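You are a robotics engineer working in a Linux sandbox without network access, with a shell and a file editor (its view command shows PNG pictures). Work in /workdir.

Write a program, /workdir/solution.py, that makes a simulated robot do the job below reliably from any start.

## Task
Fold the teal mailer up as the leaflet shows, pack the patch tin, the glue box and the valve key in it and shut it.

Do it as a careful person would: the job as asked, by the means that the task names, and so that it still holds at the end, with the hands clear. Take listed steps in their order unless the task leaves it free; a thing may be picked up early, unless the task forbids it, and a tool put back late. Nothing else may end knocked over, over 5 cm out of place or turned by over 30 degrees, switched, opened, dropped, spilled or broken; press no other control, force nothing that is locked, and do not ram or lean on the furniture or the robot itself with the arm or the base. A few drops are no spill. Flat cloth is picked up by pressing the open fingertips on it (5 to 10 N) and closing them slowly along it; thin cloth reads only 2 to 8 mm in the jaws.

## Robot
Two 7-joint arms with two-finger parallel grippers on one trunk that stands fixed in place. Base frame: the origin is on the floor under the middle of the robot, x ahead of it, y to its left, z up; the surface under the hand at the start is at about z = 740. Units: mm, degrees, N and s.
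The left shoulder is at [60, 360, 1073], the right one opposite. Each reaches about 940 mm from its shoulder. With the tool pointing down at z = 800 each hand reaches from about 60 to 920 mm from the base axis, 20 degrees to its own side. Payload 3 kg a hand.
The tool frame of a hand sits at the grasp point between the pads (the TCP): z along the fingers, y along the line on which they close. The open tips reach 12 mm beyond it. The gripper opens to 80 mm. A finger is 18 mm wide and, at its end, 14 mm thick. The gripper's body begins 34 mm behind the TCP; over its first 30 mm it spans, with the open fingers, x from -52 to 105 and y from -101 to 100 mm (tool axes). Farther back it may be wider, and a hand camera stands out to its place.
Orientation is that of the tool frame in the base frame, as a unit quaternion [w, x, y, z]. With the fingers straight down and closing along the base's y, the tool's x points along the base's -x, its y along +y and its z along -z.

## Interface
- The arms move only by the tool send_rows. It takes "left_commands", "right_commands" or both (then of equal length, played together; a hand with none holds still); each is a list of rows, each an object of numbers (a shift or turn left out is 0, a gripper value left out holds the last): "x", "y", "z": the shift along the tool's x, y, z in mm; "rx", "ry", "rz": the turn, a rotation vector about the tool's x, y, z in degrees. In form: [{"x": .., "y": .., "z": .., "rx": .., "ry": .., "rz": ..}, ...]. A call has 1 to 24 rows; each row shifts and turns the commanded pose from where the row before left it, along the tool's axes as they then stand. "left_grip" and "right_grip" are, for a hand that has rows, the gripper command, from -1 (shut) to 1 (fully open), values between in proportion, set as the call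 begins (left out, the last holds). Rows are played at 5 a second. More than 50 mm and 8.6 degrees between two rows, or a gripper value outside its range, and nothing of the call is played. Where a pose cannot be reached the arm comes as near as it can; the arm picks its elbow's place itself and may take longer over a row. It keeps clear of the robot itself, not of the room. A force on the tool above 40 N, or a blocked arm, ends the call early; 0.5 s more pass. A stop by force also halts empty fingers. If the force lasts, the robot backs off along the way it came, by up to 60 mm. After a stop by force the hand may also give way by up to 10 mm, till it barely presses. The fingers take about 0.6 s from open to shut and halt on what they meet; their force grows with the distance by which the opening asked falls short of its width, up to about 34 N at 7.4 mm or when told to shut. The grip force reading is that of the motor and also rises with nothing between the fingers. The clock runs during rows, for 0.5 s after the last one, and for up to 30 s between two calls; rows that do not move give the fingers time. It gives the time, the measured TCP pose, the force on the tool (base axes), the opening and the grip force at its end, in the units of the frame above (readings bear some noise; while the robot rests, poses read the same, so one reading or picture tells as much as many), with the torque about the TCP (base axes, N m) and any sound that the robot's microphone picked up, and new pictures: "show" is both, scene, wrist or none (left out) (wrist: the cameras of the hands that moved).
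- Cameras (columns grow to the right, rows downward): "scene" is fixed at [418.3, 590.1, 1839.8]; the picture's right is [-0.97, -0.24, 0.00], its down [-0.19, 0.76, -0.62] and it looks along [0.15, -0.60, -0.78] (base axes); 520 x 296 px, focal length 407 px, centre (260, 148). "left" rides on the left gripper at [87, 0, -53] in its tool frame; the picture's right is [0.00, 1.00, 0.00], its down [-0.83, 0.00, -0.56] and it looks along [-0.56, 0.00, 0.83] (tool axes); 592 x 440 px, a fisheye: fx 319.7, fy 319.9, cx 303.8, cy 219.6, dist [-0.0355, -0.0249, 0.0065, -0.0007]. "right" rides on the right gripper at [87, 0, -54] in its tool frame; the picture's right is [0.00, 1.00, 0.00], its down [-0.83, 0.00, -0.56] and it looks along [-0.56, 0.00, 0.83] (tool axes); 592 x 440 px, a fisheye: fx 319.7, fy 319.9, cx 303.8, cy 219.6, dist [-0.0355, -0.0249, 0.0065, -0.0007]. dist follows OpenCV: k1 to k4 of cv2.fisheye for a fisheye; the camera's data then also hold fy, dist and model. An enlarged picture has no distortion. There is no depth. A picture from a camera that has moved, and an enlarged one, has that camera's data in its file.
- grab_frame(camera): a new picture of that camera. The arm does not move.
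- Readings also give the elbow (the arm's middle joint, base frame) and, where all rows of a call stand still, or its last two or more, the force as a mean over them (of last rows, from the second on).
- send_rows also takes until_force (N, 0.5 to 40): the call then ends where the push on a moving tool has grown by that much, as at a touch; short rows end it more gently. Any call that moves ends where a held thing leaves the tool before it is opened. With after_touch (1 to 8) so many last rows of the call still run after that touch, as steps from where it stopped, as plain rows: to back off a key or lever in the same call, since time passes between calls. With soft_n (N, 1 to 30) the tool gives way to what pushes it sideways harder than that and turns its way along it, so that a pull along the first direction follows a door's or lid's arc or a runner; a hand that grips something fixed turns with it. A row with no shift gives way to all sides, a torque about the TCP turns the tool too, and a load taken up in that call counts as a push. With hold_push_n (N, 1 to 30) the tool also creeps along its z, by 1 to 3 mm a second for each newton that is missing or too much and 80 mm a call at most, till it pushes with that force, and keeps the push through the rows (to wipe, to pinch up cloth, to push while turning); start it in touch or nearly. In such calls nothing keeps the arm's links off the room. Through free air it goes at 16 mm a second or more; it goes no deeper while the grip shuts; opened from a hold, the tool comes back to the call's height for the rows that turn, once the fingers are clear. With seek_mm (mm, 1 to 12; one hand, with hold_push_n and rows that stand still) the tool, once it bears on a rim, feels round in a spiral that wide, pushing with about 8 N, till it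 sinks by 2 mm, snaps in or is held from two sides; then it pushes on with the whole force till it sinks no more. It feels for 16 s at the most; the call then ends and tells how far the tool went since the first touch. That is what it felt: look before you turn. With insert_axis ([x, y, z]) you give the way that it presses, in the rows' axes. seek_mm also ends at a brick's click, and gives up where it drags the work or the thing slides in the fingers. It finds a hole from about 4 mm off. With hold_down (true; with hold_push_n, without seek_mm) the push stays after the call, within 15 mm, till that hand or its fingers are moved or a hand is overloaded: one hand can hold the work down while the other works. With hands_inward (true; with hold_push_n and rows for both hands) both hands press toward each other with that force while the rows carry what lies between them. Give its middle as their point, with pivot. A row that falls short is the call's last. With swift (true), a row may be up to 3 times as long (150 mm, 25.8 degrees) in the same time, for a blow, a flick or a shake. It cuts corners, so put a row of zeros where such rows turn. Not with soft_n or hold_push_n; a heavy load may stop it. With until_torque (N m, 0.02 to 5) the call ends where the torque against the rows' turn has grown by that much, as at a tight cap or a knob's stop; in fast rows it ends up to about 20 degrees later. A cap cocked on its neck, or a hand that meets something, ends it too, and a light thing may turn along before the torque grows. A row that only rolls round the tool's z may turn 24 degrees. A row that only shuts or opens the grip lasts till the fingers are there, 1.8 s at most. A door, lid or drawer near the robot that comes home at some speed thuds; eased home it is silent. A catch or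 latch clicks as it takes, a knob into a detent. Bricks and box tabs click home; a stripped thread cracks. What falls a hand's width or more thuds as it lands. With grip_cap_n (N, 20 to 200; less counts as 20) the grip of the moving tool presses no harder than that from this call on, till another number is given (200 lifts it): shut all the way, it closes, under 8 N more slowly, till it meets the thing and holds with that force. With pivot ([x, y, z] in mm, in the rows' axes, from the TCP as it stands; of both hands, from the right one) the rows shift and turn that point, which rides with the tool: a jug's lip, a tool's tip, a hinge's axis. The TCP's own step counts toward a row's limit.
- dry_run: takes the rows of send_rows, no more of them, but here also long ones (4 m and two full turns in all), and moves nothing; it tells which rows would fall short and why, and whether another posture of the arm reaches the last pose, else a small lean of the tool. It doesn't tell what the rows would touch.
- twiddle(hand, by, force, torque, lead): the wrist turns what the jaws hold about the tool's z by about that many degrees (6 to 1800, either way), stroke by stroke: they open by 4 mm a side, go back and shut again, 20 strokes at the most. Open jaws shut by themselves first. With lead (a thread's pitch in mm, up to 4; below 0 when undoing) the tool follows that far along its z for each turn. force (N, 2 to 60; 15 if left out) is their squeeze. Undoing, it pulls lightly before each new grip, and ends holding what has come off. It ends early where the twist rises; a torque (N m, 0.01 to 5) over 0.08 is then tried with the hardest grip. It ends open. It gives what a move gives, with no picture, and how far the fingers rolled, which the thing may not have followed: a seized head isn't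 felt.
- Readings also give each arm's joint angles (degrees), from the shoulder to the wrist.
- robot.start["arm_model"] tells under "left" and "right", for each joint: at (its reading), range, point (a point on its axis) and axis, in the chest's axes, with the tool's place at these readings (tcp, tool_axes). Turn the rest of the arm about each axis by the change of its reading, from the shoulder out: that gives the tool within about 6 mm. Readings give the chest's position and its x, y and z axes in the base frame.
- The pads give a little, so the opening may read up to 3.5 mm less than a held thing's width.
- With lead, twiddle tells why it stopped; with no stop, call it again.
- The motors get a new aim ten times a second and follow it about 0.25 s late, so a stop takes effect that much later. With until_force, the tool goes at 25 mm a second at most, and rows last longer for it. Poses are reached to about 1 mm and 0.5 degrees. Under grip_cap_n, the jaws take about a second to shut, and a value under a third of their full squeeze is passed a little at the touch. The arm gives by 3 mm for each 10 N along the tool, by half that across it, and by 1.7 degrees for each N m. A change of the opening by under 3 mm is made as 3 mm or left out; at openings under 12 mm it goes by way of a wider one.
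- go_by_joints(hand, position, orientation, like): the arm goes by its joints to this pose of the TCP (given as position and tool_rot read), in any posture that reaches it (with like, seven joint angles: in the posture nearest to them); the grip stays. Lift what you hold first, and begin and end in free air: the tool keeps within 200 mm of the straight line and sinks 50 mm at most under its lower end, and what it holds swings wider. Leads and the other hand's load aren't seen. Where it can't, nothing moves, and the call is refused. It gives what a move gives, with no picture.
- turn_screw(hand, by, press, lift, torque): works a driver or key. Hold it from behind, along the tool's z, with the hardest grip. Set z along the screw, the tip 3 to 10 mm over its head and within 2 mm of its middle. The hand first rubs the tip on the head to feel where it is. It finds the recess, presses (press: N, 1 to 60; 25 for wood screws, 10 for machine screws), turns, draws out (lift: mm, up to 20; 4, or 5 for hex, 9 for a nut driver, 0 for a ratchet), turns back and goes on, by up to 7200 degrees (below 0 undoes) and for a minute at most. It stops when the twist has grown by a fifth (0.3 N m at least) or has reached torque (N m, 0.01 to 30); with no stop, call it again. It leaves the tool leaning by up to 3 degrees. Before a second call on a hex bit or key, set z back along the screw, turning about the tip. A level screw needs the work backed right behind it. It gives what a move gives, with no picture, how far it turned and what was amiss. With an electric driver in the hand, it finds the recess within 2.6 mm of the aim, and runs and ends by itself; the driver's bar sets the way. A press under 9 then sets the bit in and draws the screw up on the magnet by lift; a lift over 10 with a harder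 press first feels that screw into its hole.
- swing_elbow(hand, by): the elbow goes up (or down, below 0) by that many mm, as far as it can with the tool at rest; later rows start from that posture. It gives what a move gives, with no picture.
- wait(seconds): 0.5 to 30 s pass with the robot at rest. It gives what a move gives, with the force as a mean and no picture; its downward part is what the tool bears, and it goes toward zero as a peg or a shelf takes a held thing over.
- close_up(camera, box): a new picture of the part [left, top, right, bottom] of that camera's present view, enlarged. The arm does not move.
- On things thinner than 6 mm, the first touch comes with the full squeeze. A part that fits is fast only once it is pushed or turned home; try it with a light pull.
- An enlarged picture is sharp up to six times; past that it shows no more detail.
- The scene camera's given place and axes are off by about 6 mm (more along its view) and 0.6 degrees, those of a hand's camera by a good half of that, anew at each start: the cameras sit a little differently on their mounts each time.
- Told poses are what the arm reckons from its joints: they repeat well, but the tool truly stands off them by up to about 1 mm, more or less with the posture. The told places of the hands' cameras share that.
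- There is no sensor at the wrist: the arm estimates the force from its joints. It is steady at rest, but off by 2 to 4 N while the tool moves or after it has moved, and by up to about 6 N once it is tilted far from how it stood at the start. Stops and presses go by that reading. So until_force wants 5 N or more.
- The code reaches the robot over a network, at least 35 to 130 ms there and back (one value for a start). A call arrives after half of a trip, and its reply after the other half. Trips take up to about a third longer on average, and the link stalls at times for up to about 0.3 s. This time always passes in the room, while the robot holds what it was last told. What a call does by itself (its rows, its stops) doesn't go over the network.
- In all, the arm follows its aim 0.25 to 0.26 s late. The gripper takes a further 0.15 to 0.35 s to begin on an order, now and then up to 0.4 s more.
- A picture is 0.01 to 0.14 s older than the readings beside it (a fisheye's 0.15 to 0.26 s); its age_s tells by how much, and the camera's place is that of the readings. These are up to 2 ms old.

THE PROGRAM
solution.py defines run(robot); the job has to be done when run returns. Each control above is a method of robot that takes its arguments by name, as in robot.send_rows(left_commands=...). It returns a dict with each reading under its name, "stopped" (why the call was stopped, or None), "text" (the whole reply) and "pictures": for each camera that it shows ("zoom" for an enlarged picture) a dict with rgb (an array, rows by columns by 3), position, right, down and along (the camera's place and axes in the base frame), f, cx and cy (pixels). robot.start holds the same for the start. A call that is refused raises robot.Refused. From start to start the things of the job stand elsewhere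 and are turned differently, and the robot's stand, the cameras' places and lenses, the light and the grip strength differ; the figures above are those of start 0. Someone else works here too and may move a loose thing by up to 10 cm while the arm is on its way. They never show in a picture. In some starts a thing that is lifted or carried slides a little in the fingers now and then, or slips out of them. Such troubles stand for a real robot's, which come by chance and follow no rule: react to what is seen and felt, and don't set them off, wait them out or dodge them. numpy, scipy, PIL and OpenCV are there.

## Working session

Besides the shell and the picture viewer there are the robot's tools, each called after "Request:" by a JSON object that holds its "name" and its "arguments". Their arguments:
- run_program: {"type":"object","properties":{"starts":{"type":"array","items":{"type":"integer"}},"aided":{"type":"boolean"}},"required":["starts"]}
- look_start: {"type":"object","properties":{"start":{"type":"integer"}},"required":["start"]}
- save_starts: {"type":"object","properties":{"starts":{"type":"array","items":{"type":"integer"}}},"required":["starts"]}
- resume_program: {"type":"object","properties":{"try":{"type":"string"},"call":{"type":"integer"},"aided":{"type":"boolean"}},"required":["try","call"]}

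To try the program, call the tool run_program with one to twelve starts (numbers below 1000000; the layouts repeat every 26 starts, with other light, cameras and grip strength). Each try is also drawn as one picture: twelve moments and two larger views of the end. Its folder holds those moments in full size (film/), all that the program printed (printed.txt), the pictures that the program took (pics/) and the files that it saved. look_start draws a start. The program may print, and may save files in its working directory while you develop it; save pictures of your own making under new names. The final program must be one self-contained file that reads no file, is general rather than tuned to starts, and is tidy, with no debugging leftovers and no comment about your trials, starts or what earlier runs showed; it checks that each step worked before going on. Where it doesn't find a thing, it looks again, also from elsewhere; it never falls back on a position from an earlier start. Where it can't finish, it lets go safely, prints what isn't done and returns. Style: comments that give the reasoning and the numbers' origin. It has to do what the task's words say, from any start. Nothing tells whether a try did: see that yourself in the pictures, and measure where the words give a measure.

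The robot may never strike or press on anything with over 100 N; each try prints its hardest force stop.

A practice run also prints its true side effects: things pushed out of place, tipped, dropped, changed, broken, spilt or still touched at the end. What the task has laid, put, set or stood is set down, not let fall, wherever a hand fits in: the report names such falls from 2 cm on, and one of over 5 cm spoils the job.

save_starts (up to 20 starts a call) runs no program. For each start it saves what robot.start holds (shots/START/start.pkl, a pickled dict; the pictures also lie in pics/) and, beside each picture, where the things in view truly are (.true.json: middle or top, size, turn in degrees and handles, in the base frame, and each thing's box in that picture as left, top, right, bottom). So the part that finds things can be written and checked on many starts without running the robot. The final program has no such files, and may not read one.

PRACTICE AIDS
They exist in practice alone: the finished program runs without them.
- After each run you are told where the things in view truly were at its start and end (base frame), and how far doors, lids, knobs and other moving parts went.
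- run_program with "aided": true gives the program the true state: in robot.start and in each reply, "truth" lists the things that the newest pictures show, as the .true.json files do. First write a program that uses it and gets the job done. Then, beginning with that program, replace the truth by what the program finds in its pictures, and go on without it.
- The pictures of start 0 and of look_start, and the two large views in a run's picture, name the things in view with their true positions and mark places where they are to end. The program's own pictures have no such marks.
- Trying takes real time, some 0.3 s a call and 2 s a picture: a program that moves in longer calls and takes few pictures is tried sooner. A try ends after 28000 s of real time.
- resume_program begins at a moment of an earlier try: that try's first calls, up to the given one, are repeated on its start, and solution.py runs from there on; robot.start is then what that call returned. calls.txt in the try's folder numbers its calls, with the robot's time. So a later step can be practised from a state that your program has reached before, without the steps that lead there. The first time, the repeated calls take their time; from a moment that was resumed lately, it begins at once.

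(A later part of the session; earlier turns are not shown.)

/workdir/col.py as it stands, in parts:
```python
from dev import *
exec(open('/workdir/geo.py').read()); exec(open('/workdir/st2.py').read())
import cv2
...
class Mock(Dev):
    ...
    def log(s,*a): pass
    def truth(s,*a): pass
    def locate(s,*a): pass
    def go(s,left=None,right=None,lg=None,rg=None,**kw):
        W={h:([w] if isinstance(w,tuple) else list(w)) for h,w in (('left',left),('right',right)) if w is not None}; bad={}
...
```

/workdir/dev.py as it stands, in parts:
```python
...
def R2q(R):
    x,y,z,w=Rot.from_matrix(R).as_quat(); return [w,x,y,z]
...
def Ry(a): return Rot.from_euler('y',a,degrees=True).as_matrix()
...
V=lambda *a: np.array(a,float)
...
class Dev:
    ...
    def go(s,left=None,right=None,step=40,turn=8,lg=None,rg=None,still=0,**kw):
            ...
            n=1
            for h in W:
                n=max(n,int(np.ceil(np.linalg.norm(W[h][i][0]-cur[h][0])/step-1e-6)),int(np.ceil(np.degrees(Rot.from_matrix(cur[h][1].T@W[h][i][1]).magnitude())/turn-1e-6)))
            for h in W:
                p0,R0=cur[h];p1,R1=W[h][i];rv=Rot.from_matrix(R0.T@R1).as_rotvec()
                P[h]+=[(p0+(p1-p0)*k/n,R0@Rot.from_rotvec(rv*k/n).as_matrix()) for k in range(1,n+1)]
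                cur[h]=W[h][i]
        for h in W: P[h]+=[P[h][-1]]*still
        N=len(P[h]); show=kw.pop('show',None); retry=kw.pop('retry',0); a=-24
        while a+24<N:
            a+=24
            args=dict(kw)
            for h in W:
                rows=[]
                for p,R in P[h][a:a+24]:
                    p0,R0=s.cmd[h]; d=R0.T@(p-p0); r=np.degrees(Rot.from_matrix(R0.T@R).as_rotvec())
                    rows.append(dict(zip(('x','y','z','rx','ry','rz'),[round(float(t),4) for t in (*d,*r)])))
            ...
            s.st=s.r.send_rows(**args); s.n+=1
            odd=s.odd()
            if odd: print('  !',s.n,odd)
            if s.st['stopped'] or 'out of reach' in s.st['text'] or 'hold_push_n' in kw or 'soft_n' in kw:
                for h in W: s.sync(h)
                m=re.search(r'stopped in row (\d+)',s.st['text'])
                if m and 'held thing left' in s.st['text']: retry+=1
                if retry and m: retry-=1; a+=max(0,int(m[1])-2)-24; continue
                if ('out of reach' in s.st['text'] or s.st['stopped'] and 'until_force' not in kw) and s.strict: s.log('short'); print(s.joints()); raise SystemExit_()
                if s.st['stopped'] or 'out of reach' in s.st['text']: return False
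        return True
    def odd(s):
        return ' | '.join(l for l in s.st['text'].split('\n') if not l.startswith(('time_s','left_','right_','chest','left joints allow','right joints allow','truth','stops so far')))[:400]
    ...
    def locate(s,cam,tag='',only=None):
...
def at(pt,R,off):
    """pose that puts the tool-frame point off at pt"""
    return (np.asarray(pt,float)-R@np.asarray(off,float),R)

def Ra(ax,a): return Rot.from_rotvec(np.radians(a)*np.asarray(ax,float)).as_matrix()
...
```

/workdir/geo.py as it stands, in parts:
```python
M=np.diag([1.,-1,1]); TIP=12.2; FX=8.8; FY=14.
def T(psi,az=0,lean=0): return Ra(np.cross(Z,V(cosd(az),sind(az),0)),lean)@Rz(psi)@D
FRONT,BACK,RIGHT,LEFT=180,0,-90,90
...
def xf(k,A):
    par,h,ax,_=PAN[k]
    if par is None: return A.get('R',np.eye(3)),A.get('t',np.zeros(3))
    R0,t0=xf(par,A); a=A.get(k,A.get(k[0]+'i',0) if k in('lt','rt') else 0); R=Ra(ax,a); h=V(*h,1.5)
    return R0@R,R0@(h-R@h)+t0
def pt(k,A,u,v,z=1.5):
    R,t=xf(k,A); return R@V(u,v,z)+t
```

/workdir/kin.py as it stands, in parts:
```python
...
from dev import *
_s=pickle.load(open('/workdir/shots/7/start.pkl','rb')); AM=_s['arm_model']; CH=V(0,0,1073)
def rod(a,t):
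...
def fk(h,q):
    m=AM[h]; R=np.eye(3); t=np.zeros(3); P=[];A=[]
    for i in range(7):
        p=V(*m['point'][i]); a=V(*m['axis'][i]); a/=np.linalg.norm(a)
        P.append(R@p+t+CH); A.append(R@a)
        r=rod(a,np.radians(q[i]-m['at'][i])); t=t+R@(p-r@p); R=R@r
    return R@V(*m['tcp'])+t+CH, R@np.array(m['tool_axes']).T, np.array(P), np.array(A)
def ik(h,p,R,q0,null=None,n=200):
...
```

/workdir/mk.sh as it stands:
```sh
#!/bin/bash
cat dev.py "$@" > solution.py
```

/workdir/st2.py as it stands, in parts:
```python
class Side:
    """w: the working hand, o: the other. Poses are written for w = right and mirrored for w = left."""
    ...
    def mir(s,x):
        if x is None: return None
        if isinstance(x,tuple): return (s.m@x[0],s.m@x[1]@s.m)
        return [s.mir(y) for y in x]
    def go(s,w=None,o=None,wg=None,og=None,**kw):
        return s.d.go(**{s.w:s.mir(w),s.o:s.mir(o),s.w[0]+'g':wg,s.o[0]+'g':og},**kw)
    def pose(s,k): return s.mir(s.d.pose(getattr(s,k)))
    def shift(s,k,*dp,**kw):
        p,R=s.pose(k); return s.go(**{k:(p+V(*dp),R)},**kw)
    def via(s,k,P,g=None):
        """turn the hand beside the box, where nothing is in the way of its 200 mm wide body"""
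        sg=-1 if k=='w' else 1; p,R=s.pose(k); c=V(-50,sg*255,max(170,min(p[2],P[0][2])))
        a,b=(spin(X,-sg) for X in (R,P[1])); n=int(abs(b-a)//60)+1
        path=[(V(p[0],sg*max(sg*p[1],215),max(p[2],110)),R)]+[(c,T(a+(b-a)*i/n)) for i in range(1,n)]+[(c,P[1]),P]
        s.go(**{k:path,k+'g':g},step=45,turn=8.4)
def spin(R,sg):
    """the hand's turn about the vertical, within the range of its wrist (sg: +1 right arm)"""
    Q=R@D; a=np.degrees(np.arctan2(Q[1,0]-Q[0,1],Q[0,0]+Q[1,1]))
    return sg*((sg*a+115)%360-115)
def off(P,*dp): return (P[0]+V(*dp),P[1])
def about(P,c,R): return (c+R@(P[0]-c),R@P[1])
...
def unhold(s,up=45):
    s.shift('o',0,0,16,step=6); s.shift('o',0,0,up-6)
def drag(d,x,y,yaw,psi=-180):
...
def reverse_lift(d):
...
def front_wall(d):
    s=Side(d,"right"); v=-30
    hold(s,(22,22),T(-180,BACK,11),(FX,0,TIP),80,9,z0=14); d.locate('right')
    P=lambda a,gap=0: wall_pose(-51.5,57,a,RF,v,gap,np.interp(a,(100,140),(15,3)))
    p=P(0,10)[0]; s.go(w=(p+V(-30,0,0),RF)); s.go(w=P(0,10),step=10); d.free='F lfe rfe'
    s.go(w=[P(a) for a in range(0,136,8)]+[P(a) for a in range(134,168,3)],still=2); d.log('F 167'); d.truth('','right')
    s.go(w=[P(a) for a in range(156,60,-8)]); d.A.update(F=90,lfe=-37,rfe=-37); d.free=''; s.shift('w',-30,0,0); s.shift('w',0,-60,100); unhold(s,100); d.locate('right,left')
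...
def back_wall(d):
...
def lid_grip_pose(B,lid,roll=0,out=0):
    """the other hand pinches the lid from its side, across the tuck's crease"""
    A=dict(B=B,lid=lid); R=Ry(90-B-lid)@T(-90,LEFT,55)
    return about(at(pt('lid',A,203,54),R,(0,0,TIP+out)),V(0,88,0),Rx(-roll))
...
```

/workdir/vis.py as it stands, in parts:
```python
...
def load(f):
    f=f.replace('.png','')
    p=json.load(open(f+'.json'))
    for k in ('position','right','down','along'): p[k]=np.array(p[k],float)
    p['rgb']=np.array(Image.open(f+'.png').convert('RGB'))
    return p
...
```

```bash
cd /workdir && cat > e7.py <<'E'
def main(robot):
    d=Dev(robot); d.locate('left,right,scene')
    edge=450 if d.o[0]<600 else 500
    d.go(left=(V(0,100,200),T(-90)),right=(V(-120,-250,200),D))
    drag(d,edge+70,0,0)
    reverse_lift(d); front_wall(d); back_wall(d)
E
./mk.sh geo.py st2.py e7.py
```

```text
(no output)
```

Request:
{"name": "run_program", "arguments": {"starts": [5,41,20,4], "aided": true}}

```text
start 5: the program ran to its end; ended at 14 s after 9 calls; force stops 1, the hardest at 40 N; side effects: rk box is still touched; picture: runs/050_start5/film.png
truly, at the start (base frame, mm): teal mailer middle [574.0, -62.0, 742.0], turned -88.0 degrees; patch tin middle [713.0, 197.0, 748.0], turned -168.0 degrees; teal mailer inside top [578.0, -62.0, 743.0], turned -88.0 degrees; glue box middle [794.0, -274.0, 748.0], turned -123.0 degrees; valve key middle [699.0, -385.0, 748.0], turned -101.0 degrees; teal mailer right inner wall middle [582.0, -243.0, 742.0], turned to -0.0 degrees (shut 90.0, open 0.0); teal mailer left inner wall middle [566.0, 119.0, 742.0], turned to -0.0 degrees (shut 90.0, open 0.0); teal mailer left wall top middle [568.0, 88.0, 742.0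], turned to -0.0 degrees (shut 90.0, open 0.0); teal mailer right wall top middle [580.0, -212.0, 742.0], turned to -0.0 degrees (shut 90.0, open 0.0); teal mailer right front ear middle [500.0, -173.0, 742.0], turned to 0.0 degrees (shut 90.0, open 0.0); teal mailer left outer wall middle [569.0, 55.0, 742.0], turned to 0.0 degrees (shut 90.0, open 0.0); teal mailer right outer wall middle [579.0, -179.0, 742.0], turned to 0.0 degrees (shut 90.0, open 0.0); teal mailer left front ear middle [490.0, 42.0, 742.0], turned to 0.0 degrees (shut 90.0, open 0.0); teal mailer left back ear middle [648.0, 49.0, 741.0], turned to 0.0 degrees (shut 90.0, open 0.0); teal mailer right back ear middle [658.0, -166.0, 742.0], turned to -0.0 degrees (shut 90.0, open 0.0); teal mailer left lid wing middle [729.0, 43.0, 741.0], turned to 0.0 degrees (shut 90.0, open 0.0)
truly, at the end (base frame, mm): teal mailer middle [528.0, -17.0, 742.0], turned -90.0 degrees; patch tin middle [713.0, 197.0, 748.0], turned -168.0 degrees; teal mailer inside top [532.0, -17.0, 743.0], turned -90.0 degrees; glue box middle [794.0, -274.0, 748.0], turned -123.0 degrees; valve key middle [699.0, -385.0, 748.0], turned -101.0 degrees; teal mailer front wall middle [448.0, -18.0, 742.0], turned to 0.0 degrees (shut 90.0, open 0.0); teal mailer back wall middle [609.0, -16.0, 741.0], turned to -0.0 degrees (shut 90.0, open 0.0); teal mailer left outer wall middle [527.0, 101.0, 742.0], turned to 0.0 degrees (shut 90.0, open 0.0); teal mailer left front ear middle [448.0, 90.0, 742.0], turned to 0.0 degrees (shut 90.0, open 0.0); teal mailer left back ear middle [606.0, 91.0, 742.0], turned to 0.0 degrees (shut 90.0, open 0.0); teal mailer right outer wall middle [529.0, -135.0, 742.0], turned to 0.0 degrees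 (shut 90.0, open 0.0); teal mailer left wall top middle [527.0, 133.0, 742.0], turned to -0.0 degrees (shut 90.0, open 0.0); teal mailer right front ear middle [450.0, -125.0, 742.0], turned to 0.0 degrees (shut 90.0, open 0.0); teal mailer right back ear middle [608.0, -124.0, 742.0], turned to 0.0 degrees (shut 90.0, open 0.0); teal mailer right wall top middle [529.0, -167.0, 742.0], turned to 0.0 degrees (shut 90.0, open 0.0); teal mailer lid middle [688.0, -16.0, 741.0], turned to 0.0 degrees (shut 90.0, open 0.0)
truly, parts that move: teal mailer right inner wall turns from 90 (shut) to 0 (open) degrees: -0 at the start, -0 to -0 on the way, -0 at the end; teal mailer left inner wall turns from 90 (shut) to 0 (open) degrees: -0 at the start, -0 to -0 on the way, -0 at the end; teal mailer left wall top turns from 90 (shut) to 0 (open) degrees: -0 at the start, -0 to -0 on the way, -0 at the end; teal mailer right wall top turns from 90 (shut) to 0 (open) degrees: -0 at the start, -0 to -0 on the way, 0 at the end; teal mailer right front ear turns from 90 (shut) to 0 (open) degrees: 0 at the start, 0 to 0 on the way, 0 at the end; teal mailer left outer wall turns from 90 (shut) to 0 (open) degrees: 0 at the start, 0 to 0 on the way, 0 at the end; teal mailer right outer wall turns from 90 (shut) to 0 (open) degrees: 0 at the start, 0 to 0 on the way, 0 at the end; teal mailer left front ear turns from 90 (shut) to 0 (open) degrees: 0 at the start, 0 to 0 on the way, 0 at the end
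   T[3]  ([574.0, -62.0, 742.0], -88.0, 0) 
[7 10s] hold: L p[ 0.7 -0.2 15.3] e[ 0.7 -0.2  7.1] F[-2.4  3.4 13.3] w79.8/0.1
  ! 9 stopped in row 2 (left hand): the force on the tool passed its limit at 40 N (the readings are from after the stop); the commanded pose is now the measured one
[9 14s] short: L p[-49.2  62.4  15.6] e[0. 0. 0.] F[0.1 0.6 0. ] w80.1/0.1 R p[-120.  -249.9  200.3] e[0.  0.1 0.3] F[ 0.1 -1.1  0. ] w80.1/0.0
{'left': [12.4, 41.4, 24.0, 115.1, -32.9, 29.9, -119.8], 'right': [0.5, -11.7, 5.9, 153.6, 1.8, 37.9, 2.4]}
ABORT

start 41: the program ran to its end; ended at 63 s after 42 calls; force stops 1, the hardest at 41 N; side effects: rk box is still touched; rk box front is still touched; picture: runs/050_start41/film.png
truly, at the start (base frame, mm): teal mailer middle [571.0, 51.0, 742.0], turned -90.0 degrees; patch tin middle [810.0, 338.0, 748.0], turned 35.0 degrees; teal mailer inside top [575.0, 51.0, 743.0], turned -90.0 degrees; glue box middle [575.0, -289.0, 748.0], turned 49.0 degrees; valve key middle [660.0, -222.0, 748.0], turned -101.0 degrees; teal mailer right inner wall middle [570.0, -131.0, 742.0], turned to -0.0 degrees (shut 90.0, open 0.0); teal mailer left inner wall middle [573.0, 232.0, 742.0], turned to -0.0 degrees (shut 90.0, open 0.0); teal mailer left wall top middle [573.0, 200.0, 742.0], turned to -0.0 degrees (shut 90.0, open 0.0); teal mailer right wall top middle [570.0, -99.0, 742.0], turned to -0.0 degrees (shut 90.0, open 0.0); teal mailer left back ear middle [651.0, 157.0, 741.0], turned to 0.0 degrees (shut 90.0, open 0.0); teal mailer left outer wall middle [572.0, 168.0, 742.0], turned to 0.0 degrees (shut 90.0, open 0.0); teal mailer left lid wing middle [732.0, 147.0, 741.0], turned to 0.0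 degrees (shut 90.0, open 0.0); teal mailer right outer wall middle [570.0, -67.0, 742.0], turned to 0.0 degrees (shut 90.0, open 0.0); teal mailer right back ear middle [649.0, -58.0, 741.0], turned to -0.0 degrees (shut 90.0, open 0.0); teal mailer right front ear middle [491.0, -56.0, 742.0], turned to 0.0 degrees (shut 90.0, open 0.0); teal mailer left front ear middle [493.0, 159.0, 742.0], turned to 0.0 degrees (shut 90.0, open 0.0)
truly, at the end (base frame, mm): teal mailer middle [527.0, -1.0, 741.0], turned -89.0 degrees; patch tin middle [810.0, 338.0, 748.0], turned 35.0 degrees; teal mailer inside top [531.0, -1.0, 743.0], turned -89.0 degrees; glue box middle [575.0, -289.0, 748.0], turned 49.0 degrees; valve key middle [660.0, -222.0, 748.0], turned -101.0 degrees; teal mailer front wall middle [501.0, -1.0, 754.0], turned to 154.9 degrees (shut 90.0, open 0.0); teal mailer back wall middle [607.0, 0.0, 748.0], turned to 13.5 degrees (shut 90.0, open 0.0); teal mailer right front ear middle [494.0, -98.0, 771.0], turned to -58.7 degrees (shut 90.0, open 0.0); teal mailer left front ear middle [490.0, 95.0, 771.0], turned to -58.8 degrees (shut 90.0, open 0.0); teal mailer left outer wall middle [525.0, 116.0, 742.0], turned to 0.1 degrees (shut 90.0, open 0.0); teal mailer right outer wall middle [529.0, -119.0, 742.0], turned to 0.1 degrees (shut 90.0, open 0.0); teal mailer left back ear middle [603.0, 108.0, 748.0], turned to 0.0 degrees (shut 90.0, open 0.0); teal mailer left wall top middle [524.0, 149.0, 742.0], turned to 0.0 degrees (shut 90.0, open 0.0); teal mailer right wall top middle [529.0, -151.0, 742.0], turned to 0.0 degrees (shut 90.0, open 0.0); teal mailer right back ear middle [607.0, -107.0, 748.0], turned to 0.0 degrees (shut 90.0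, open 0.0); teal mailer lid middle [683.0, 2.0, 767.0], turned to 0.2 degrees (shut 90.0, open 0.0)
truly, parts that move: teal mailer right inner wall turns from 90 (shut) to 0 (open) degrees: -0 at the start, -0 to -0 on the way, 0 at the end; teal mailer left inner wall turns from 90 (shut) to 0 (open) degrees: -0 at the start, -0 to -0 on the way, 0 at the end; teal mailer left wall top turns from 90 (shut) to 0 (open) degrees: -0 at the start, -0 to -0 on the way, 0 at the end; teal mailer right wall top turns from 90 (shut) to 0 (open) degrees: -0 at the start, -0 to -0 on the way, 0 at the end; teal mailer left back ear turns from 90 (shut) to 0 (open) degrees: 0 at the start, 0 to 0 on the way, 0 at the end; teal mailer left outer wall turns from 90 (shut) to 0 (open) degrees: 0 at the start, 0 to 1.5 on the way, 0.1 at the end; teal mailer left lid wing turns from 90 (shut) to 0 (open) degrees: 0 at the start, 0 to 0 on the way, 0 at the end; teal mailer right outer wall turns from 90 (shut) to 0 (open) degrees: 0 at the start, 0 to 1.6 on the way, 0.1 at the end
   T[3]  ([571.0, 51.0, 742.0], -90.0, 0) 
[7 10s] hold: L p[-0.1 -0.4 15.5] e[-0.1 -0.4  7.3] F[-6.8  2.7 17.1] w80.0/0.0
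[9 14s] drag: L p[-50.4 -52.   15.4] e[4.2 0.4 7.2] F[ 5.6  4.  13.6] w80.0/0.0
   T[12]  ([527.0, 13.0, 742.0], -90.0, 0) 
[15 21s] hold: L p[ 0.4 -0.1 15.3] e[ 0.4 -0.1  7.1] F[-5.7  2.5 15.9] w80.0/0.0
[17 24s] drag: L p[ -6.1 -13.3  15.3] e[4.  1.4 7.1] F[ 3.3  4.9 13.6] w80.0/0.0
   T[20]  ([521.0, 2.0, 742.0], -90.0, 0) 
[24 33s] hold: L p[78.4  0.7 16.3] e[0.5 0.7 9. ] F[-6.2  5.2 20.3] w80.0/0.1
[27 42s] base up: L p[79.5 -0.3 16.6] e[ 1.5 -0.3  9.3] F[-3.8  2.1 19.4] w80.0/0.1 R p[-75.3 -28.1  99.9] e[-1.2 -0.1 -0.2] F[-1.3  0.2  0.6] w0.0/31.0
   T[28]  ([534.0, 1.0, 774.0], -90.0, 39) F=5.8 B=38.7 lo=0.8 ro=0.7
   T[34]  ([523.0, 1.0, 754.0], -90.0, 14) F=1.3 B=13.9 lo=1.2 ro=1.2
[37 53s] hold: L p[16.3 22.  16.4] e[ 0.6 -0.   8.7] F[-7.9  5.6 23.1] w80.0/0.1
   T[38]  ([521.0, 1.0, 741.0], -90.0, 0) F=1.3 B=13.7 lo=0.8 ro=0.8
  ! 42 stopped in row 7 (right hand): the force on the tool passed its limit at 41 N (the readings are from after the stop); the commanded pose is now the measured one
[42 63s] short: L p[21.2 22.4 17.1] e[3.9 0.1 9.4] F[ 1.6  1.5 17.9] w80.0/0.0 R p[-17.1 -29.5  31.8] e[0. 0. 0.] F[-12.4  -5.5  28.9] w0.2/0.4
{'left': [6.1, 44.7, 28.0, 108.9, -21.9, 41.4, -132.9], 'right': [87.3, 47.9, -45.5, 136.4, -11.8, -14.7, 70.5]}
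ABORT

start 20: the program ran to its end; ended at 24 s after 16 calls; force stops 1, the hardest at 40 N; side effects: rk box is still touched; picture: runs/050_start20/film.png
truly, at the start (base frame, mm): teal mailer middle [611.0, -97.0, 742.0], turned -103.0 degrees; patch tin middle [688.0, 248.0, 748.0], turned -17.0 degrees; teal mailer inside top [615.0, -98.0, 743.0], turned -103.0 degrees; glue box middle [668.0, -336.0, 748.0], turned -2.0 degrees; valve key middle [842.0, -316.0, 748.0], turned -76.0 degrees; teal mailer right inner wall middle [570.0, -274.0, 742.0], turned to -0.0 degrees (shut 90.0, open 0.0); teal mailer right front ear middle [510.0, -184.0, 742.0], turned to 0.0 degrees (shut 90.0, open 0.0); teal mailer right wall top middle [577.0, -243.0, 742.0], turned to -0.0 degrees (shut 90.0, open 0.0); teal mailer right outer wall middle [585.0, -212.0, 742.0], turned to 0.0 degrees (shut 90.0, open 0.0); teal mailer right back ear middle [664.0, -220.0, 741.0], turned to -0.0 degrees (shut 90.0, open 0.0); teal mailer front wall middle [533.0, -79.0, 742.0], turned to -0.0 degrees (shut 90.0, open 0.0); teal mailer left inner wall middle [652.0, 79.0, 742.0], turned to -0.0 degrees (shut 90.0, open 0.0); teal mailer left front ear middle [559.0, 25.0, 742.0], turned to 0.0 degrees (shut 90.0, open 0.0); teal mailer left wall top middle [645.0, 49.0, 742.0], turned to -0.0 degrees (shut 90.0, open 0.0); teal mailer left outer wall middle [638.0, 17.0, 742.0], turned to 0.0 degrees (shut 90.0, open 0.0); teal mailer back wall middle [690.0, -115.0, 741.0], turned to -0.0 degrees (shut 90.0, open 0.0)
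truly, at the end (base frame, mm): teal mailer middle [572.0, -11.0, 742.0], turned -96.0 degrees; patch tin middle [688.0, 248.0, 748.0], turned -17.0 degrees; teal mailer inside top [575.0, -11.0, 743.0], turned -96.0 degrees; glue box middle [668.0, -336.0, 748.0], turned -2.0 degrees; valve key middle [842.0, -316.0, 748.0], turned -76.0 degrees; teal mailer front wall middle [492.0, -3.0, 742.0], turned to 0.0 degrees (shut 90.0, open 0.0); teal mailer back wall middle [652.0, -19.0, 742.0], turned to -0.0 degrees (shut 90.0, open 0.0); teal mailer left outer wall middle [583.0, 106.0, 742.0], turned to 0.0 degrees (shut 90.0, open 0.0); teal mailer left front ear middle [504.0, 104.0, 742.0], turned to 0.0 degrees (shut 90.0, open 0.0); teal mailer right outer wall middle [560.0, -128.0, 742.0], turned to 0.0 degrees (shut 90.0, open 0.0); teal mailer left back ear middle [661.0, 88.0, 742.0], turned to 0.0 degrees (shut 90.0, open 0.0); teal mailer right front ear middle [482.0, -110.0, 742.0], turned to 0.0 degrees (shut 90.0, open 0.0); teal mailer left wall top middle [587.0, 138.0, 742.0], turned to -0.0 degrees (shut 90.0, open 0.0); teal mailer right back ear middle [639.0, -126.0, 742.0], turned to 0.0 degrees (shut 90.0, open 0.0); teal mailer right wall top middle [556.0, -160.0, 742.0], turned to 0.0 degrees (shut 90.0, open 0.0); teal mailer lid middle [730.0, -27.0, 741.0], turned to 0.0 degrees (shut 90.0, open 0.0)
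truly, parts that move: teal mailer right inner wall turns from 90 (shut) to 0 (open) degrees: -0 at the start, -0 to -0 on the way, -0 at the end; teal mailer right front ear turns from 90 (shut) to 0 (open) degrees: 0 at the start, 0 to 0 on the way, 0 at the end; teal mailer right wall top turns from 90 (shut) to 0 (open) degrees: -0 at the start, -0 to -0 on the way, 0 at the end; teal mailer right outer wall turns from 90 (shut) to 0 (open) degrees: 0 at the start, 0 to 0 on the way, 0 at the end; teal mailer right back ear turns from 90 (shut) to 0 (open) degrees: -0 at the start, -0 to -0 on the way, 0 at the end; teal mailer front wall turns from 90 (shut) to 0 (open) degrees: -0 at the start, -0 to -0 on the way, 0 at the end; teal mailer left inner wall turns from 90 (shut) to 0 (open) degrees: -0 at the start, -0 to -0 on the way, -0 at the end; teal mailer left front ear turns from 90 (shut) to 0 (open) degrees: 0 at the start, 0 to 0 on the way, 0 at the end
   T[3]  ([611.0, -97.0, 742.0], -103.0, 0) 
[7 10s] hold: L p[-0.1 -0.8 15.4] e[-0.1 -0.8  7.2] F[-4.6  2.8 13.9] w80.0/0.0
[9 15s] drag: L p[-61.3  84.5  15.4] e[ 3.  -2.3  7.2] F[ 3.4 -1.2 13.5] w80.0/0.1
   T[12]  ([576.0, -27.0, 742.0], -99.0, 0) 
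[15 22s] hold: L p[ 0.1 -0.7 15.6] e[ 0.1 -0.7  7.4] F[-5.   3.4 14.6] w80.0/0.0
  ! 16 stopped in row 6 (left hand): the force on the tool passed its limit at 40 N (the readings are from after the stop); the commanded pose is now the measured one
[16 24s] short: L p[-8.5 23.6 15.5] e[0. 0. 0.] F[-0.1  1.7  0.9] w80.0/0.2 R p[ -93.4 -304.   199.9] e[ 0.2 -0.  -0.1] F[ 0.7  0.2 -0.8] w80.0/0.1
{'left': [10.2, 46.4, 25.4, 106.1, -33.0, 34.7, -124.4], 'right': [2.4, -16.1, 4.9, 158.2, 2.4, 37.8, 18.1]}
ABORT

start 4: the program ran to its end; ended at 126 s after 84 calls; force stops 0; side effects: none; picture: runs/050_start4/film.png
truly, at the start (base frame, mm): teal mailer middle [616.0, 50.0, 742.0], turned -63.0 degrees; patch tin middle [607.0, 324.0, 748.0], turned -101.0 degrees; teal mailer inside top [620.0, 52.0, 743.0], turned -63.0 degrees; glue box middle [755.0, -228.0, 748.0], turned 21.0 degrees; valve key middle [645.0, -298.0, 748.0], turned -39.0 degrees; teal mailer left wall top middle [549.0, 184.0, 742.0], turned to -0.0 degrees (shut 90.0, open 0.0); teal mailer left inner wall middle [535.0, 212.0, 742.0], turned to -0.0 degrees (shut 90.0, open 0.0); teal mailer left outer wall middle [564.0, 155.0, 742.0], turned to 0.0 degrees (shut 90.0, open 0.0); teal mailer left front ear middle [497.0, 111.0, 742.0], turned to 0.0 degrees (shut 90.0, open 0.0); teal mailer left back ear middle [639.0, 181.0, 741.0], turned to 0.0 degrees (shut 90.0, open 0.0); teal mailer front wall middle [544.0, 14.0, 742.0], turned to -0.0 degrees (shut 90.0, open 0.0); teal mailer back wall middle [688.0, 86.0, 741.0], turned to -0.0 degrees (shut 90.0, open 0.0); teal mailer left lid wing middle [715.0, 209.0, 741.0], turned to 0.0 degrees (shut 90.0,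 open 0.0); teal mailer lid middle [759.0, 121.0, 741.0], turned to 0.0 degrees (shut 90.0, open 0.0); teal mailer right front ear middle [593.0, -81.0, 742.0], turned to 0.0 degrees (shut 90.0, open 0.0); teal mailer right outer wall middle [669.0, -55.0, 742.0], turned to 0.0 degrees (shut 90.0, open 0.0)
truly, at the end (base frame, mm): teal mailer middle [573.0, 0.0, 742.0], turned -86.0 degrees; patch tin middle [607.0, 324.0, 748.0], turned -101.0 degrees; teal mailer inside top [577.0, 0.0, 743.0], turned -86.0 degrees; glue box middle [755.0, -228.0, 748.0], turned 21.0 degrees; valve key middle [645.0, -298.0, 748.0], turned -39.0 degrees; teal mailer right lid wing middle [672.0, -91.0, 842.0], turned to 0.1 degrees (shut 90.0, open 0.0); teal mailer left inner wall middle [560.0, 181.0, 741.0], turned to 0.1 degrees (shut 90.0, open 0.0); teal mailer left wall top middle [562.0, 149.0, 742.0], turned to -0.1 degrees (shut 90.0, open 0.0); teal mailer left lid wing middle [658.0, 104.0, 842.0], turned to 0.0 degrees (shut 90.0, open 0.0); teal mailer left outer wall middle [565.0, 117.0, 742.0], turned to 0.0 degrees (shut 90.0, open 0.0); teal mailer left back ear middle [628.0, 112.0, 767.0], turned to -1.4 degrees (shut 90.0, open 0.0); teal mailer left front ear middle [499.0, 98.0, 767.0], turned to -34.7 degrees (shut 90.0, open 0.0); teal mailer right back ear middle [643.0, -103.0, 767.0], turned to -1.1 degrees (shut 90.0, open 0.0); teal mailer tuck flap middle [692.0, 8.0, 912.0], turned to 1.4 degrees (shut 90.0, open 0.0); teal mailer lid middle [665.0, 7.0, 842.0], turned to 1.2 degrees (shut 90.0, open 0.0); teal mailer front wall middle [519.0, -4.0, 770.0], turned to 83.4 degrees (shut 90.0, open 0.0)
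truly, parts that move: teal mailer left wall top turns from 90 (shut) to 0 (open) degrees: -0 at the start, -0.1 to 2.1 on the way, -0.1 at the end; teal mailer left inner wall turns from 90 (shut) to 0 (open) degrees: -0 at the start, -0 to 1 on the way, 0.1 at the end; teal mailer left outer wall turns from 90 (shut) to 0 (open) degrees: 0 at the start, 0 to 3.8 on the way, 0 at the end; teal mailer left front ear turns from 90 (shut) to 0 (open) degrees: 0 at the start, -73.6 to 0 on the way, -34.7 at the end; teal mailer left back ear turns from 90 (shut) to 0 (open) degrees: 0 at the start, -5.2 to 0 on the way, -1.4 at the end; teal mailer front wall turns from 90 (shut) to 0 (open) degrees: -0 at the start, -0 to 159.8 on the way, 83.4 at the end; teal mailer back wall turns from 90 (shut) to 0 (open) degrees: -0 at the start, -0 to 67.6 on the way, 67.6 at the end; teal mailer left lid wing turns from 90 (shut) to 0 (open) degrees: 0 at the start, 0 to 0 on the way, 0 at the end
   T[3]  ([616.0, 50.0, 742.0], -63.0, 0) 
[7 9s] hold: L p[ 0.4 -1.  15.8] e[ 0.4 -1.   7.6] F[-3.7  4.7 18.6] w80.0/0.0
[9 13s] drag: L p[-63.2 -25.5  15.7] e[ 4.  -2.   7.5] F[ 5.8  0.8 15.4] w79.8/0.1
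   T[12]  ([578.0, 9.0, 742.0], -79.0, 0) 
[15 20s] hold: L p[ 0.3 -0.4 15.7] e[ 0.3 -0.4  7.5] F[-4.   5.6 18.3] w80.0/0.0
[17 23s] drag: L p[-9.2 -8.6 15.7] e[ 3.8 -1.5  7.5] F[ 4.9  0.6 14.7] w80.0/0.0
   T[20]  ([571.0, 2.0, 742.0], -85.0, 0) 
[23 29s] hold: L p[ 0.1 -1.1 15.7] e[ 0.1 -1.1  7.5] F[-5.5  2.8 17.7] w79.8/0.0
[25 32s] drag: L p[ 0.6 -2.6 15.7] e[ 4.5 -1.   7.5] F[ 3.4  1.3 15.7] w79.8/0.1
   T[28]  ([571.0, 1.0, 742.0], -87.0, 0) 
[32 40s] hold: L p[78.8 -0.3 16.8] e[ 0.8 -0.3  9.5] F[-5.3  4.3 18.2] w80.0/0.2
[35 48s] base up: L p[80.2 -0.9 16.7] e[ 2.2 -0.9  9.4] F[-3.2  2.8 19.7] w80.0/0.0 R p[-74.3 -28.4 101.1] e[-0.3 -0.4  1. ] F[-2.7  1.1 -1.7] w0.0/16.5
   T[36]  ([585.0, 0.0, 775.0], -87.0, 40) F=5.6 B=39.1 lo=0.9 ro=0.9
   T[42]  ([574.0, 0.0, 754.0], -87.0, 14) F=1.4 B=13.9 lo=1.1 ro=1.2
[45 59s] hold: L p[16.7 20.8 16.8] e[ 1.  -1.2  9.1] F[-6.1  2.1 23. ] w80.0/0.0
   T[46]  ([573.0, -1.0, 741.0], -87.0, 0) F=1.3 B=13.8 lo=0.8 ro=0.8
[50 69s] F 167: L p[20.3 21.4 17.1] e[ 3.4 -1.5  9.4] F[ 2.1 -1.  17.3] w80.0/0.1 R p[-17.3 -29.1  29.4] e[-3.9  0.9  9.3] F[-14.5  -3.   22.1] w0.0/17.2
   T[51]  ([575.0, -1.0, 741.0], -86.0, 0) F=159.8 B=13.7 lfe=-73.6 rfe=-70.4
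   T[58]  ([575.0, 0.0, 754.0], -86.0, 14) F=83.5 B=13.4 lfe=-34.7 rfe=-33.6
[65 93s] hold: L p[-7.1 -1.1 15.9] e[ 0.9 -1.1  7.7] F[-4.6  2.9 15.7] w79.8/0.0
   T[71]  ([574.0, 0.0, 742.0], -86.0, 0) F=83.4 B=29.0 lfe=-34.7 rfe=-33.6 lid=0.9 tuck=1.4
[75 112s] hold: L p[  0.5 190.8  16.8] e[ 0.5 -0.1  9. ] F[-7.8  2.3 24.9] w70.1/0.1
[76 117s] B 145: L p[  0.6 190.6  16.8] e[ 0.6 -0.3  9. ] F[-7.2  2.3 24.5] w70.1/0.0 R p[-84.6 -71.5 122.7] e[-1.1 -0.8  0.2] F[ 2.  -0.5  2.9] w0.0/17.3
   T[77]  ([572.0, 1.0, 755.0], -86.0, 7) F=83.4 lfe=-34.7 rfe=-33.6 lbe=-5.2 lo=3.8 lt=2.1 li=1.0 lid=14.0 tuck=1.4
   T[84]  ([573.0, 0.0, 742.0], -86.0, 0) F=83.4 lfe=-34.7 lbe=-1.4 rbe=-1.1 lid=1.2 tuck=1.4
```

```bash
cd /workdir && cat > st3.py <<'E'
RH=T(-90+28,LEFT+28,48)
def hold_wall(s,press=4):
    """the other hand presses on the top of its side wall"""
    d=s.d; P=lambda z: lowest((-22,86,z),RH,0)
    s.via('o',off(P(62),-10,30,60),0); s.go(o=P(68),step=20)
    s.go(o=[P(z) for z in (65,63,62,61,60,59,61-press)],still=1,retry=2); d.log('hold wall',[s.o])
def lowest(p,R,w):
    pts=np.array([(x,y,TIP) for x in (-FX,FX) for y in (-w/2-FY,w/2+FY)])@R.T
    k=np.exp(-(pts[:,2]-pts[:,2].min())/3.); c=k@pts/k.sum(); c[2]=pts[:,2].min()
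    return (V(*p)-c,R)
def tuck_pose(t,lag=0,out=0,v=-25):
    return at(pt('tuck',dict(B=90,lid=0,tuck=t),209+12+out,v),Ry(-t-lag)@T(90),(0,0,TIP))
def crease_tuck(s):
    d=s.d
    s.via('w',off(tuck_pose(0,0,70),0,-150,0),40); s.go(w=tuck_pose(0,0,60)); d.free='tuck'; s.go(w=tuck_pose(0),step=20); s.go(wg=6,still=3); d.log('astride',[s.w])
    s.go(w=[tuck_pose(t,min(6,t)) for t in range(5,76,5)],still=1); d.log('tuck 75'); d.truth('',s.o+',scene','B lid tuck')
    s.go(w=[tuck_pose(t) for t in range(70,39,-5)]); s.go(wg=30,still=2); d.A['tuck']=40; s.go(w=tuck_pose(40,0,60),step=20); d.free=''; d.locate(s.w+','+s.o,'','B lid tuck')
RWG=T(90,RIGHT,65); WG=50
def wing_pose(a,gap=0,r=52,rho=36):
    """the front finger pushes the wing round; the rear one comes to stand behind the lid"""
    A=dict(B=90,lid=0,rw=a); n=xf('rw',A)[0][:,2]; y=np.sign(RWG[0,1])*-1
    pts=np.array([(x,y*t,z) for x in (-FX,FX) for t in (WG/2,WG/2+FY) for z in (TIP,)])@RWG.T
    k=np.exp((pts@n-(pts@n).max())/3.); c=k@pts/k.sum()
    p=pt('rw',A,109+r,-77-rho)-c; p-=n*(1.5+gap+(pts@n).max()-c@n)
    p[2]=59+r-(RWG@V(0,0,TIP))[2]
    return p,RWG
def clamp_pose(lid,out=0,press=0):
    return off(about(at(V(48.5,-44,59+55),RWG,(0,0,TIP+out)),V(51.5,0,59),Ry(-lid)),0,0,-press)
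def fold_wing(s):
    d=s.d; c=s.c; Q=wing_pose(0,12)
    s.via('w',off(Q,0,-70,30),WG); s.go(w=[off(Q,0,-60,0),Q],step=20); d.free=c+'w'
    s.go(w=[wing_pose(a) for a in range(0,61,10)],still=1); d.log('wing 60'); d.truth('',s.w+',scene','B lid tuck lw rw')
    s.go(w=[wing_pose(a) for a in range(70,141,10)],still=1); d.log('wing 140'); d.truth('',s.w+',scene','B lid tuck lw rw')
    d.free=c+'w lid'; s.go(w=clamp_pose(0),wg=14,step=4,still=1); s.go(wg=0,still=4); d.A[c+'w']=175; d.log('wing clamp'); d.truth('',s.w+',scene','B lid tuck lw rw')
def lid_down(s):
    d=s.d; d.free='lid lw rw tuck'; m=lambda P:(M@P[0],M@P[1]@M)
    path=[clamp_pose(a,0,min(2,a/4)) for a in range(0,46,3)]
    s.go(w=path,o=[m(P) for P in path],still=1); d.log('lid 45'); d.locate('left,right,scene','','B lid tuck lw rw')
    P=clamp_pose(42); s.go(w=P,o=m(P),wg=20,og=20,still=2); P=clamp_pose(42,60); s.go(w=P,o=m(P),step=8); d.A.update(lid=27,lw=90,rw=90); d.free=''
    d.locate('left,right,scene','','B lid tuck lw rw')
E
sed -i "s#exec(open('/workdir/st2.py').read())#exec(open('/workdir/st2.py').read()); exec(open('/workdir/st3.py').read())#" col.py
cat > t5.py <<'E'
from col import *
A=dict(F=90,B=90); A.update({c+k:90 for c in 'lr' for k in ('fe','be','o','t','i')})
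d=Mock(A,L=(V(0,255,200),T(-90)),R=(V(-50,-255,200),T(0))); R,L=Side(d,'right'),Side(d,'left')
hold_wall(R); crease_tuck(R); fold_wing(R); unhold(R); fold_wing(L); lid_down(R)
E
python3 t5.py
```

```text
hold_wall 6 ['left'] {'f+/lo': -3.1, 'f+/lt': -3.2, 'f-/li': -3.3, 'f-/lt': -3.2, 'f-/lo': -1.5, 'f+/li': 1.0, 'f-/lfe': 1.9}
fold_wing 34 ['right'] {'blk/tuck': 2.1}
fold_wing 34 ['left'] {'blk/tuck': 2.1}
lid_down 38 ['left', 'right'] {'body/lo': -3.8, 'body/lt': -2.6, 'body/F': -0.9, 'body/lfe': 0.3, 'body/ro': -3.8, 'body/rt': -2.6, 'body/rfe': 0.3}
lid_down 39 ['left', 'right'] {'body/lo': -1.5, 'body/lt': -0.4, 'body/F': 1.4, 'body/lfe': 2.6, 'body/ro': -1.5, 'body/rt': -0.4, 'body/rfe': 2.6}
```

```bash
cd /workdir && sed -i 's/RWG=T(90,RIGHT,65)/RWG=T(-90,RIGHT,72)/; s/V(48.5,-44,59+55)/V(48.5,-54,59+58)/' st3.py && python3 t5.py
python3 - <<'E'
from kin import *
exec(open('geo.py').read()); exec(open('st2.py').read()); exec(open('st3.py').read())
print(np.array(AM['right']['range']).T)
for X0 in (450,515,570):
  o=V(X0,20,740); q=QR
  for n,P in [('t0',tuck_pose(0)),('t40',tuck_pose(40,6)),('t75',tuck_pose(75,6)),('w0',wing_pose(0)),('w140',wing_pose(140)),('c0',clamp_pose(0)),('c45',clamp_pose(45))]:
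    q,e=ik('right',o+P[0],P[1],q,QR); print(X0,n,q,round(e,3),fk('right',q)[2][3],fk('right',q)[2][4])
E
```

```text
hold_wall 6 ['left'] {'f+/lo': -3.1, 'f+/lt': -3.2, 'f-/li': -3.3, 'f-/lt': -3.2, 'f-/lo': -1.5, 'f+/li': 1.0, 'f-/lfe': 1.9}
[[-164.  -99. -164.    6. -164.  -33. -209.]
 [ 164.   99.  164.  174.  164.  179.  119.]]
450 t0 [ 22.2  15.1  16.9 123.1  -6.4  42.6 -46.7] 0.0 [ 197.9 -278.  1357.5] [ 437.4  -65.2 1130.2]
450 t40 [ 33.2  10.6   9.4 135.  -95.8  30.6  38. ] 0.0 [ 168.1 -273.2 1368.7] [ 373.7  -74.4 1099.4]
450 t75 [  45.2   19.    10.   140.  -121.2   71.9   69.9] 0.0 [ 176.4 -222.5 1345.4] [ 286.3  -35.2 1018. ]
450 w0 [  90.1   97.   -74.5  137.3 -162.   137.2   80.1] 0.578 [ 138.7  -48.8 1012.7] [ 448.6 -283.3  955.3]
450 w140 [ 103.5   97.   -71.8  141.3 -162.   128.4   81.8] 0.492 [  63.7  -39.8 1008.9] [ 405.2 -222.8  944.4]
450 c0 [ 104.    97.   -72.1  142.2 -162.   128.9   82.4] 0.486 [  61.2  -39.7 1009.3] [ 401.9 -225.4  948.4]
450 c45 [ 118.7   97.   -60.6  150.1 -162.   110.6   33.1] 0.113 [-25.1 -54.7 994.3] [ 322.5 -212.4  901.8]
515 t0 [ 19.3  23.   16.7 111.3  -8.9  46.9 -49.1] 0.0 [ 237.3 -272.8 1333. ] [ 499.9  -62.5 1130.2]
515 t40 [ 31.9  17.    5.3 126.  -95.9  27.   33.1] 0.0 [ 200.9 -263.3 1351.3] [ 434.4  -78.7 1095. ]
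515 t75 [  41.8   23.1    6.3  132.3 -126.9   67.    68.6] 0.0 [ 202.6 -220.2 1331.4] [ 351.2  -37.1 1017.3]
515 w0 [  79.8   97.   -80.   126.  -162.   135.3   80.4] 0.701 [ 195.1  -67.4 1020.2] [ 514.1 -292.5  977.3]
515 w140 [  92.1   97.   -77.1  130.6 -162.   128.4   81.8] 0.621 [ 129.1  -45.9 1016.2] [ 472.5 -228.8  962.3]
515 c0 [  92.5   97.   -77.4  131.6 -162.   128.9   82.4] 0.613 [ 126.8  -45.3 1016.6] [ 469.1 -231.3  966. ]
515 c45 [ 107.    97.   -66.   140.6 -162.   112.5   33.7] 0.261 [  41.3  -42.  1001.2] [ 385.6 -205.8  906.9]
570 t0 [ 18.3  30.2  15.9  99.7 -10.2  51.4 -51.5] 0.0 [ 269.1 -267.  1306. ] [ 552.7  -59.7 1130.2]
570 t40 [ 32.2  22.7   1.1 117.6 -93.2  23.5  27.6] 0.0 [ 226.9 -253.3 1332.6] [ 484.3  -83.  1089.7]
570 t75 [  39.4   27.3    3.7  124.5 -130.5   62.4   67.5] 0.0 [ 225.2 -217.5 1316. ] [ 406.1  -38.7 1016.7]
570 w0 [  71.3   97.   -84.3  115.5 -162.   132.8   80.6] 0.798 [ 237.8  -90.1 1026.4] [ 567.7 -301.7  999.9]
570 w140 [  82.9   97.   -81.3  120.8 -162.   127.2   81.9] 0.722 [ 179.5  -60.3 1022.2] [ 528.3 -236.5  981.9]
570 c0 [  83.3   97.   -81.6  121.8 -162.   127.8   82.5] 0.713 [ 177.3  -59.4 1022.6] [ 524.8 -238.8  985.2]
570 c45 [  97.7   97.   -70.2  131.8 -162.   112.7   34.2] 0.375 [  95.4  -42.2 1006.8] [ 441.5 -204.2  916. ]
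```

```bash
cd /workdir && cat > t6.py <<'E'
from kin import *
exec(open('geo.py').read()); exec(open('st2.py').read()); exec(open('st3.py').read())
lim=np.array(AM['right']['range'])
def sols(P,o,n=14):
    out=[]
    for q5,q6 in ((0,50),(90,60),(-90,60),(140,60),(-140,60)):
      for q7 in (-150,-40,70):
        q,e=ik('right',o+P[0],P[1],V(15,20,0,120,q5,q6,q7),None,60)
        if e<2e-3:
            null=q.copy(); null[:3]=(15,20,0); null[4:]=np.clip(null[4:],lim[4:,0]+30,lim[4:,1]-30)
            q,e=ik('right',o+P[0],P[1],q,null,80)
            if e<2e-3 and not any(abs(q-x).max()<25 for x in out): out.append(q)
    return sorted(out,key=lambda q:abs(q[2])+abs(q[0]-15))[:2]
if __name__=='__main__':
  o=V(515,0,740)
  for psi in (-90,0,90,180):
    for az,lean in ((RIGHT,12),(RIGHT,27),(RIGHT,45),(RIGHT,72),(FRONT,35),(FRONT,80)):
        P=(V(0,-80,80),T(psi,az,lean)); print(psi,az,lean,*[np.round(q).astype(int) for q in sols(P,o)])
E
python3 t6.py
```

```text
-90 -90 12 [ 29  22   3 133  27  21  96]
-90 -90 27 [ 24  23   7 132  62  23  63]
-90 -90 45 [ 20  24   5 131  86  38  37]
-90 -90 72 [ 13  32   1 129  97  68  20]
-90 180 35 [  24   23    5  131 -108   19 -138] [ 55  33  -5 134  69 -25  69]
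-90 180 80 [  33   30   11  141 -136   77 -101]
0 -90 12 [ 30  22   2 133  28  21   6]
0 -90 27 [ 24  23   6 132  62  24 -28] [-13  29  42 136  29  12  -5]
0 -90 45 [ 20  24   5 131  86  39 -53] [ -21   55   37  105 -147  -29 -207]
0 -90 72 [ 14  32   0 129  97  68 -70] [-60  85  65 137  -2  11 -17]
0 180 35 [ 76  35 -30 141  40 -17  13] [ 82  41 -39 117 151  -8 -97]
0 180 80 [  32   31   12  141 -136   77 -191]
90 -90 12 [ 25  22   6 133  24  20 -81] [ -3  26  31 134  -6  18 -59]
90 -90 27 [  22   23    9  132   61   23 -117] [-24  34  48 137   4  10 -77]
90 -90 45 [  19   24    6  131   85   38 -143] [-41  51  62 139  14   5 -99]
90 -90 72 [  12   32    2  129   97   67 -160] [-62  91  63 136 -23  12 -92]
90 180 35 [  23   23    6  131 -108   19   42] [  61   33  -12  135   65  -23 -105]
90 180 80 [  34   30   10  140 -135   77   80]
180 -90 12 [  20   23   11  134   19   19 -168]
180 -90 27 [  14   23   16  133   57   20 -204] [ -17   31   44  137   22   11 -180]
180 -90 45 [ -37   46   61  137   38    8 -207] [ -43   54   61  139    0    5 -178]
180 -90 72 [ 13  32   2 129  97  68 110] [ -58   81   66  137   11   11 -207]
180 180 35 [  24   23    6  131 -108   19  -48] [  52   33   -3  133   70  -26 -203]
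180 180 80 [  33   30   11  141 -136   77  -11]
```

```bash
cd /workdir && python3 - <<'E'
s=open('st2.py').read()
a=s.index("    def via(s,k,P,g=None):"); b=s.index("def spin(")
s=s[:a]+'''    def via(s,k,P,g=None):
        """turn the hand beside the box, where nothing is in the way of its 200 mm wide body"""
        sg=-1 if k=='w' else 1; p,R=s.pose(k); c=V(-30,sg*290,230)
        s.go(**{k:[(V(p[0],sg*max(sg*p[1],215),max(p[2],110)),R),(c,R)],k+'g':g},step=45,turn=8.4,loose=True)
        s.d.joint_move(getattr(s,k),s.mir((c,P[1])))
        s.go(**{k:P},step=45,turn=8.4)
'''+s[b:]
open('st2.py','w').write(s)
s=open('dev.py').read()
s=s.replace("retry=kw.pop('retry',0);","retry=kw.pop('retry',0); loose=kw.pop('loose',0);").replace("not in kw) and s.strict:","not in kw) and s.strict and not loose:")
s=s.replace("    def odd(s):",'''    def joint_move(s,h,P):
        p,R=s.o+s.Rb@P[0],s.Rb@P[1]; g=1 if h=='right' else -1
        like=natural(s.r.start['arm_model'][h] if 'arm_model' in s.r.start else AM0[h],R,g)
        s.st=s.r.go_by_joints(hand=h,position=[float(x) for x in p],orientation=[float(x) for x in R2q(R)],like=[float(x) for x in like]); s.n+=1; s.cmd[h]=(p,R)
        print('  J',s.n,h,like,s.st[h+'_joint angles'],s.odd())
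    def odd(s):''')
import pickle
AM=pickle.load(open('shots/15/start.pkl','rb'))['arm_model']
s+='AM0='+repr(AM)+'''
def natural(m,R,g):
    """joint angles with the elbow up and the wrist bent the usual way that give the tool this orientation"""
    lim=np.array(m['range']); ax=np.array(m['axis'],float); ax/=np.linalg.norm(ax,axis=1)[:,None]
    def err(w):
        Q=np.eye(3)
        for a,q,q0 in zip(ax,(0,10,0,135,*w),m['at']): Q=Q@Ra(a,q-q0)
        return (Q@np.array(m['tool_axes']).T-R).ravel()
    from scipy.optimize import least_squares
    lo,hi=lim[4:,0].copy(),lim[4:,1]; lo[1]=5
    best=min((least_squares(err,(a,50,b),bounds=(lo,hi),x_scale=50) for a in (-100,0,100) for b in (-100,0,100)),key=lambda r:r.cost)
    return V(0,10,0,135,*best.x)
'''
open('dev.py','w').write(s)
s=open('col.py').read()
s=s.replace("    def locate(s,*a): pass","    def locate(s,*a): pass\n    def joint_move(s,h,P): s.cmd[h]=P")
open('col.py','w').write(s)
print(AM['left']['range'],AM['right']['range'])
E
python3 t5.py
cat > e9.py <<'E'
def main(robot):
    d=Dev(robot); d.locate('left,right'); R,L=Side(d,'right'),Side(d,'left')
    R.shift('w',0,0,90,loose=True); d.go(lg=60,still=2); R.go(o=lid_grip_pose(88,0,0,80),step=25); d.locate('left,right,scene')
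    R.via('w',(V(-30,-290,230),T(90)))
    for f,a in ((hold_wall,(R,)),(crease_tuck,(R,)),(fold_wing,(R,)),(unhold,(R,)),(fold_wing,(L,)),(lid_down,(R,))):
        print('@@',f.__name__,d.n); f(*a)
    d.locate('left,right,scene')
E
./mk.sh geo.py st2.py st3.py e9.py
```

```text
[[-164.0, 164.0], [-99.0, 99.0], [-164.0, 164.0], [6.0, 174.0], [-164.0, 164.0], [-33.0, 179.0], [-209.0, 119.0]] [[-164.0, 164.0], [-99.0, 99.0], [-164.0, 164.0], [6.0, 174.0], [-164.0, 164.0], [-33.0, 179.0], [-209.0, 119.0]]
hold_wall 6 ['left'] {'f+/lo': -3.1, 'f+/lt': -3.2, 'f-/li': -3.3, 'f-/lt': -3.2, 'f-/lo': -1.5, 'f+/li': 1.0, 'f-/lfe': 1.9}
```

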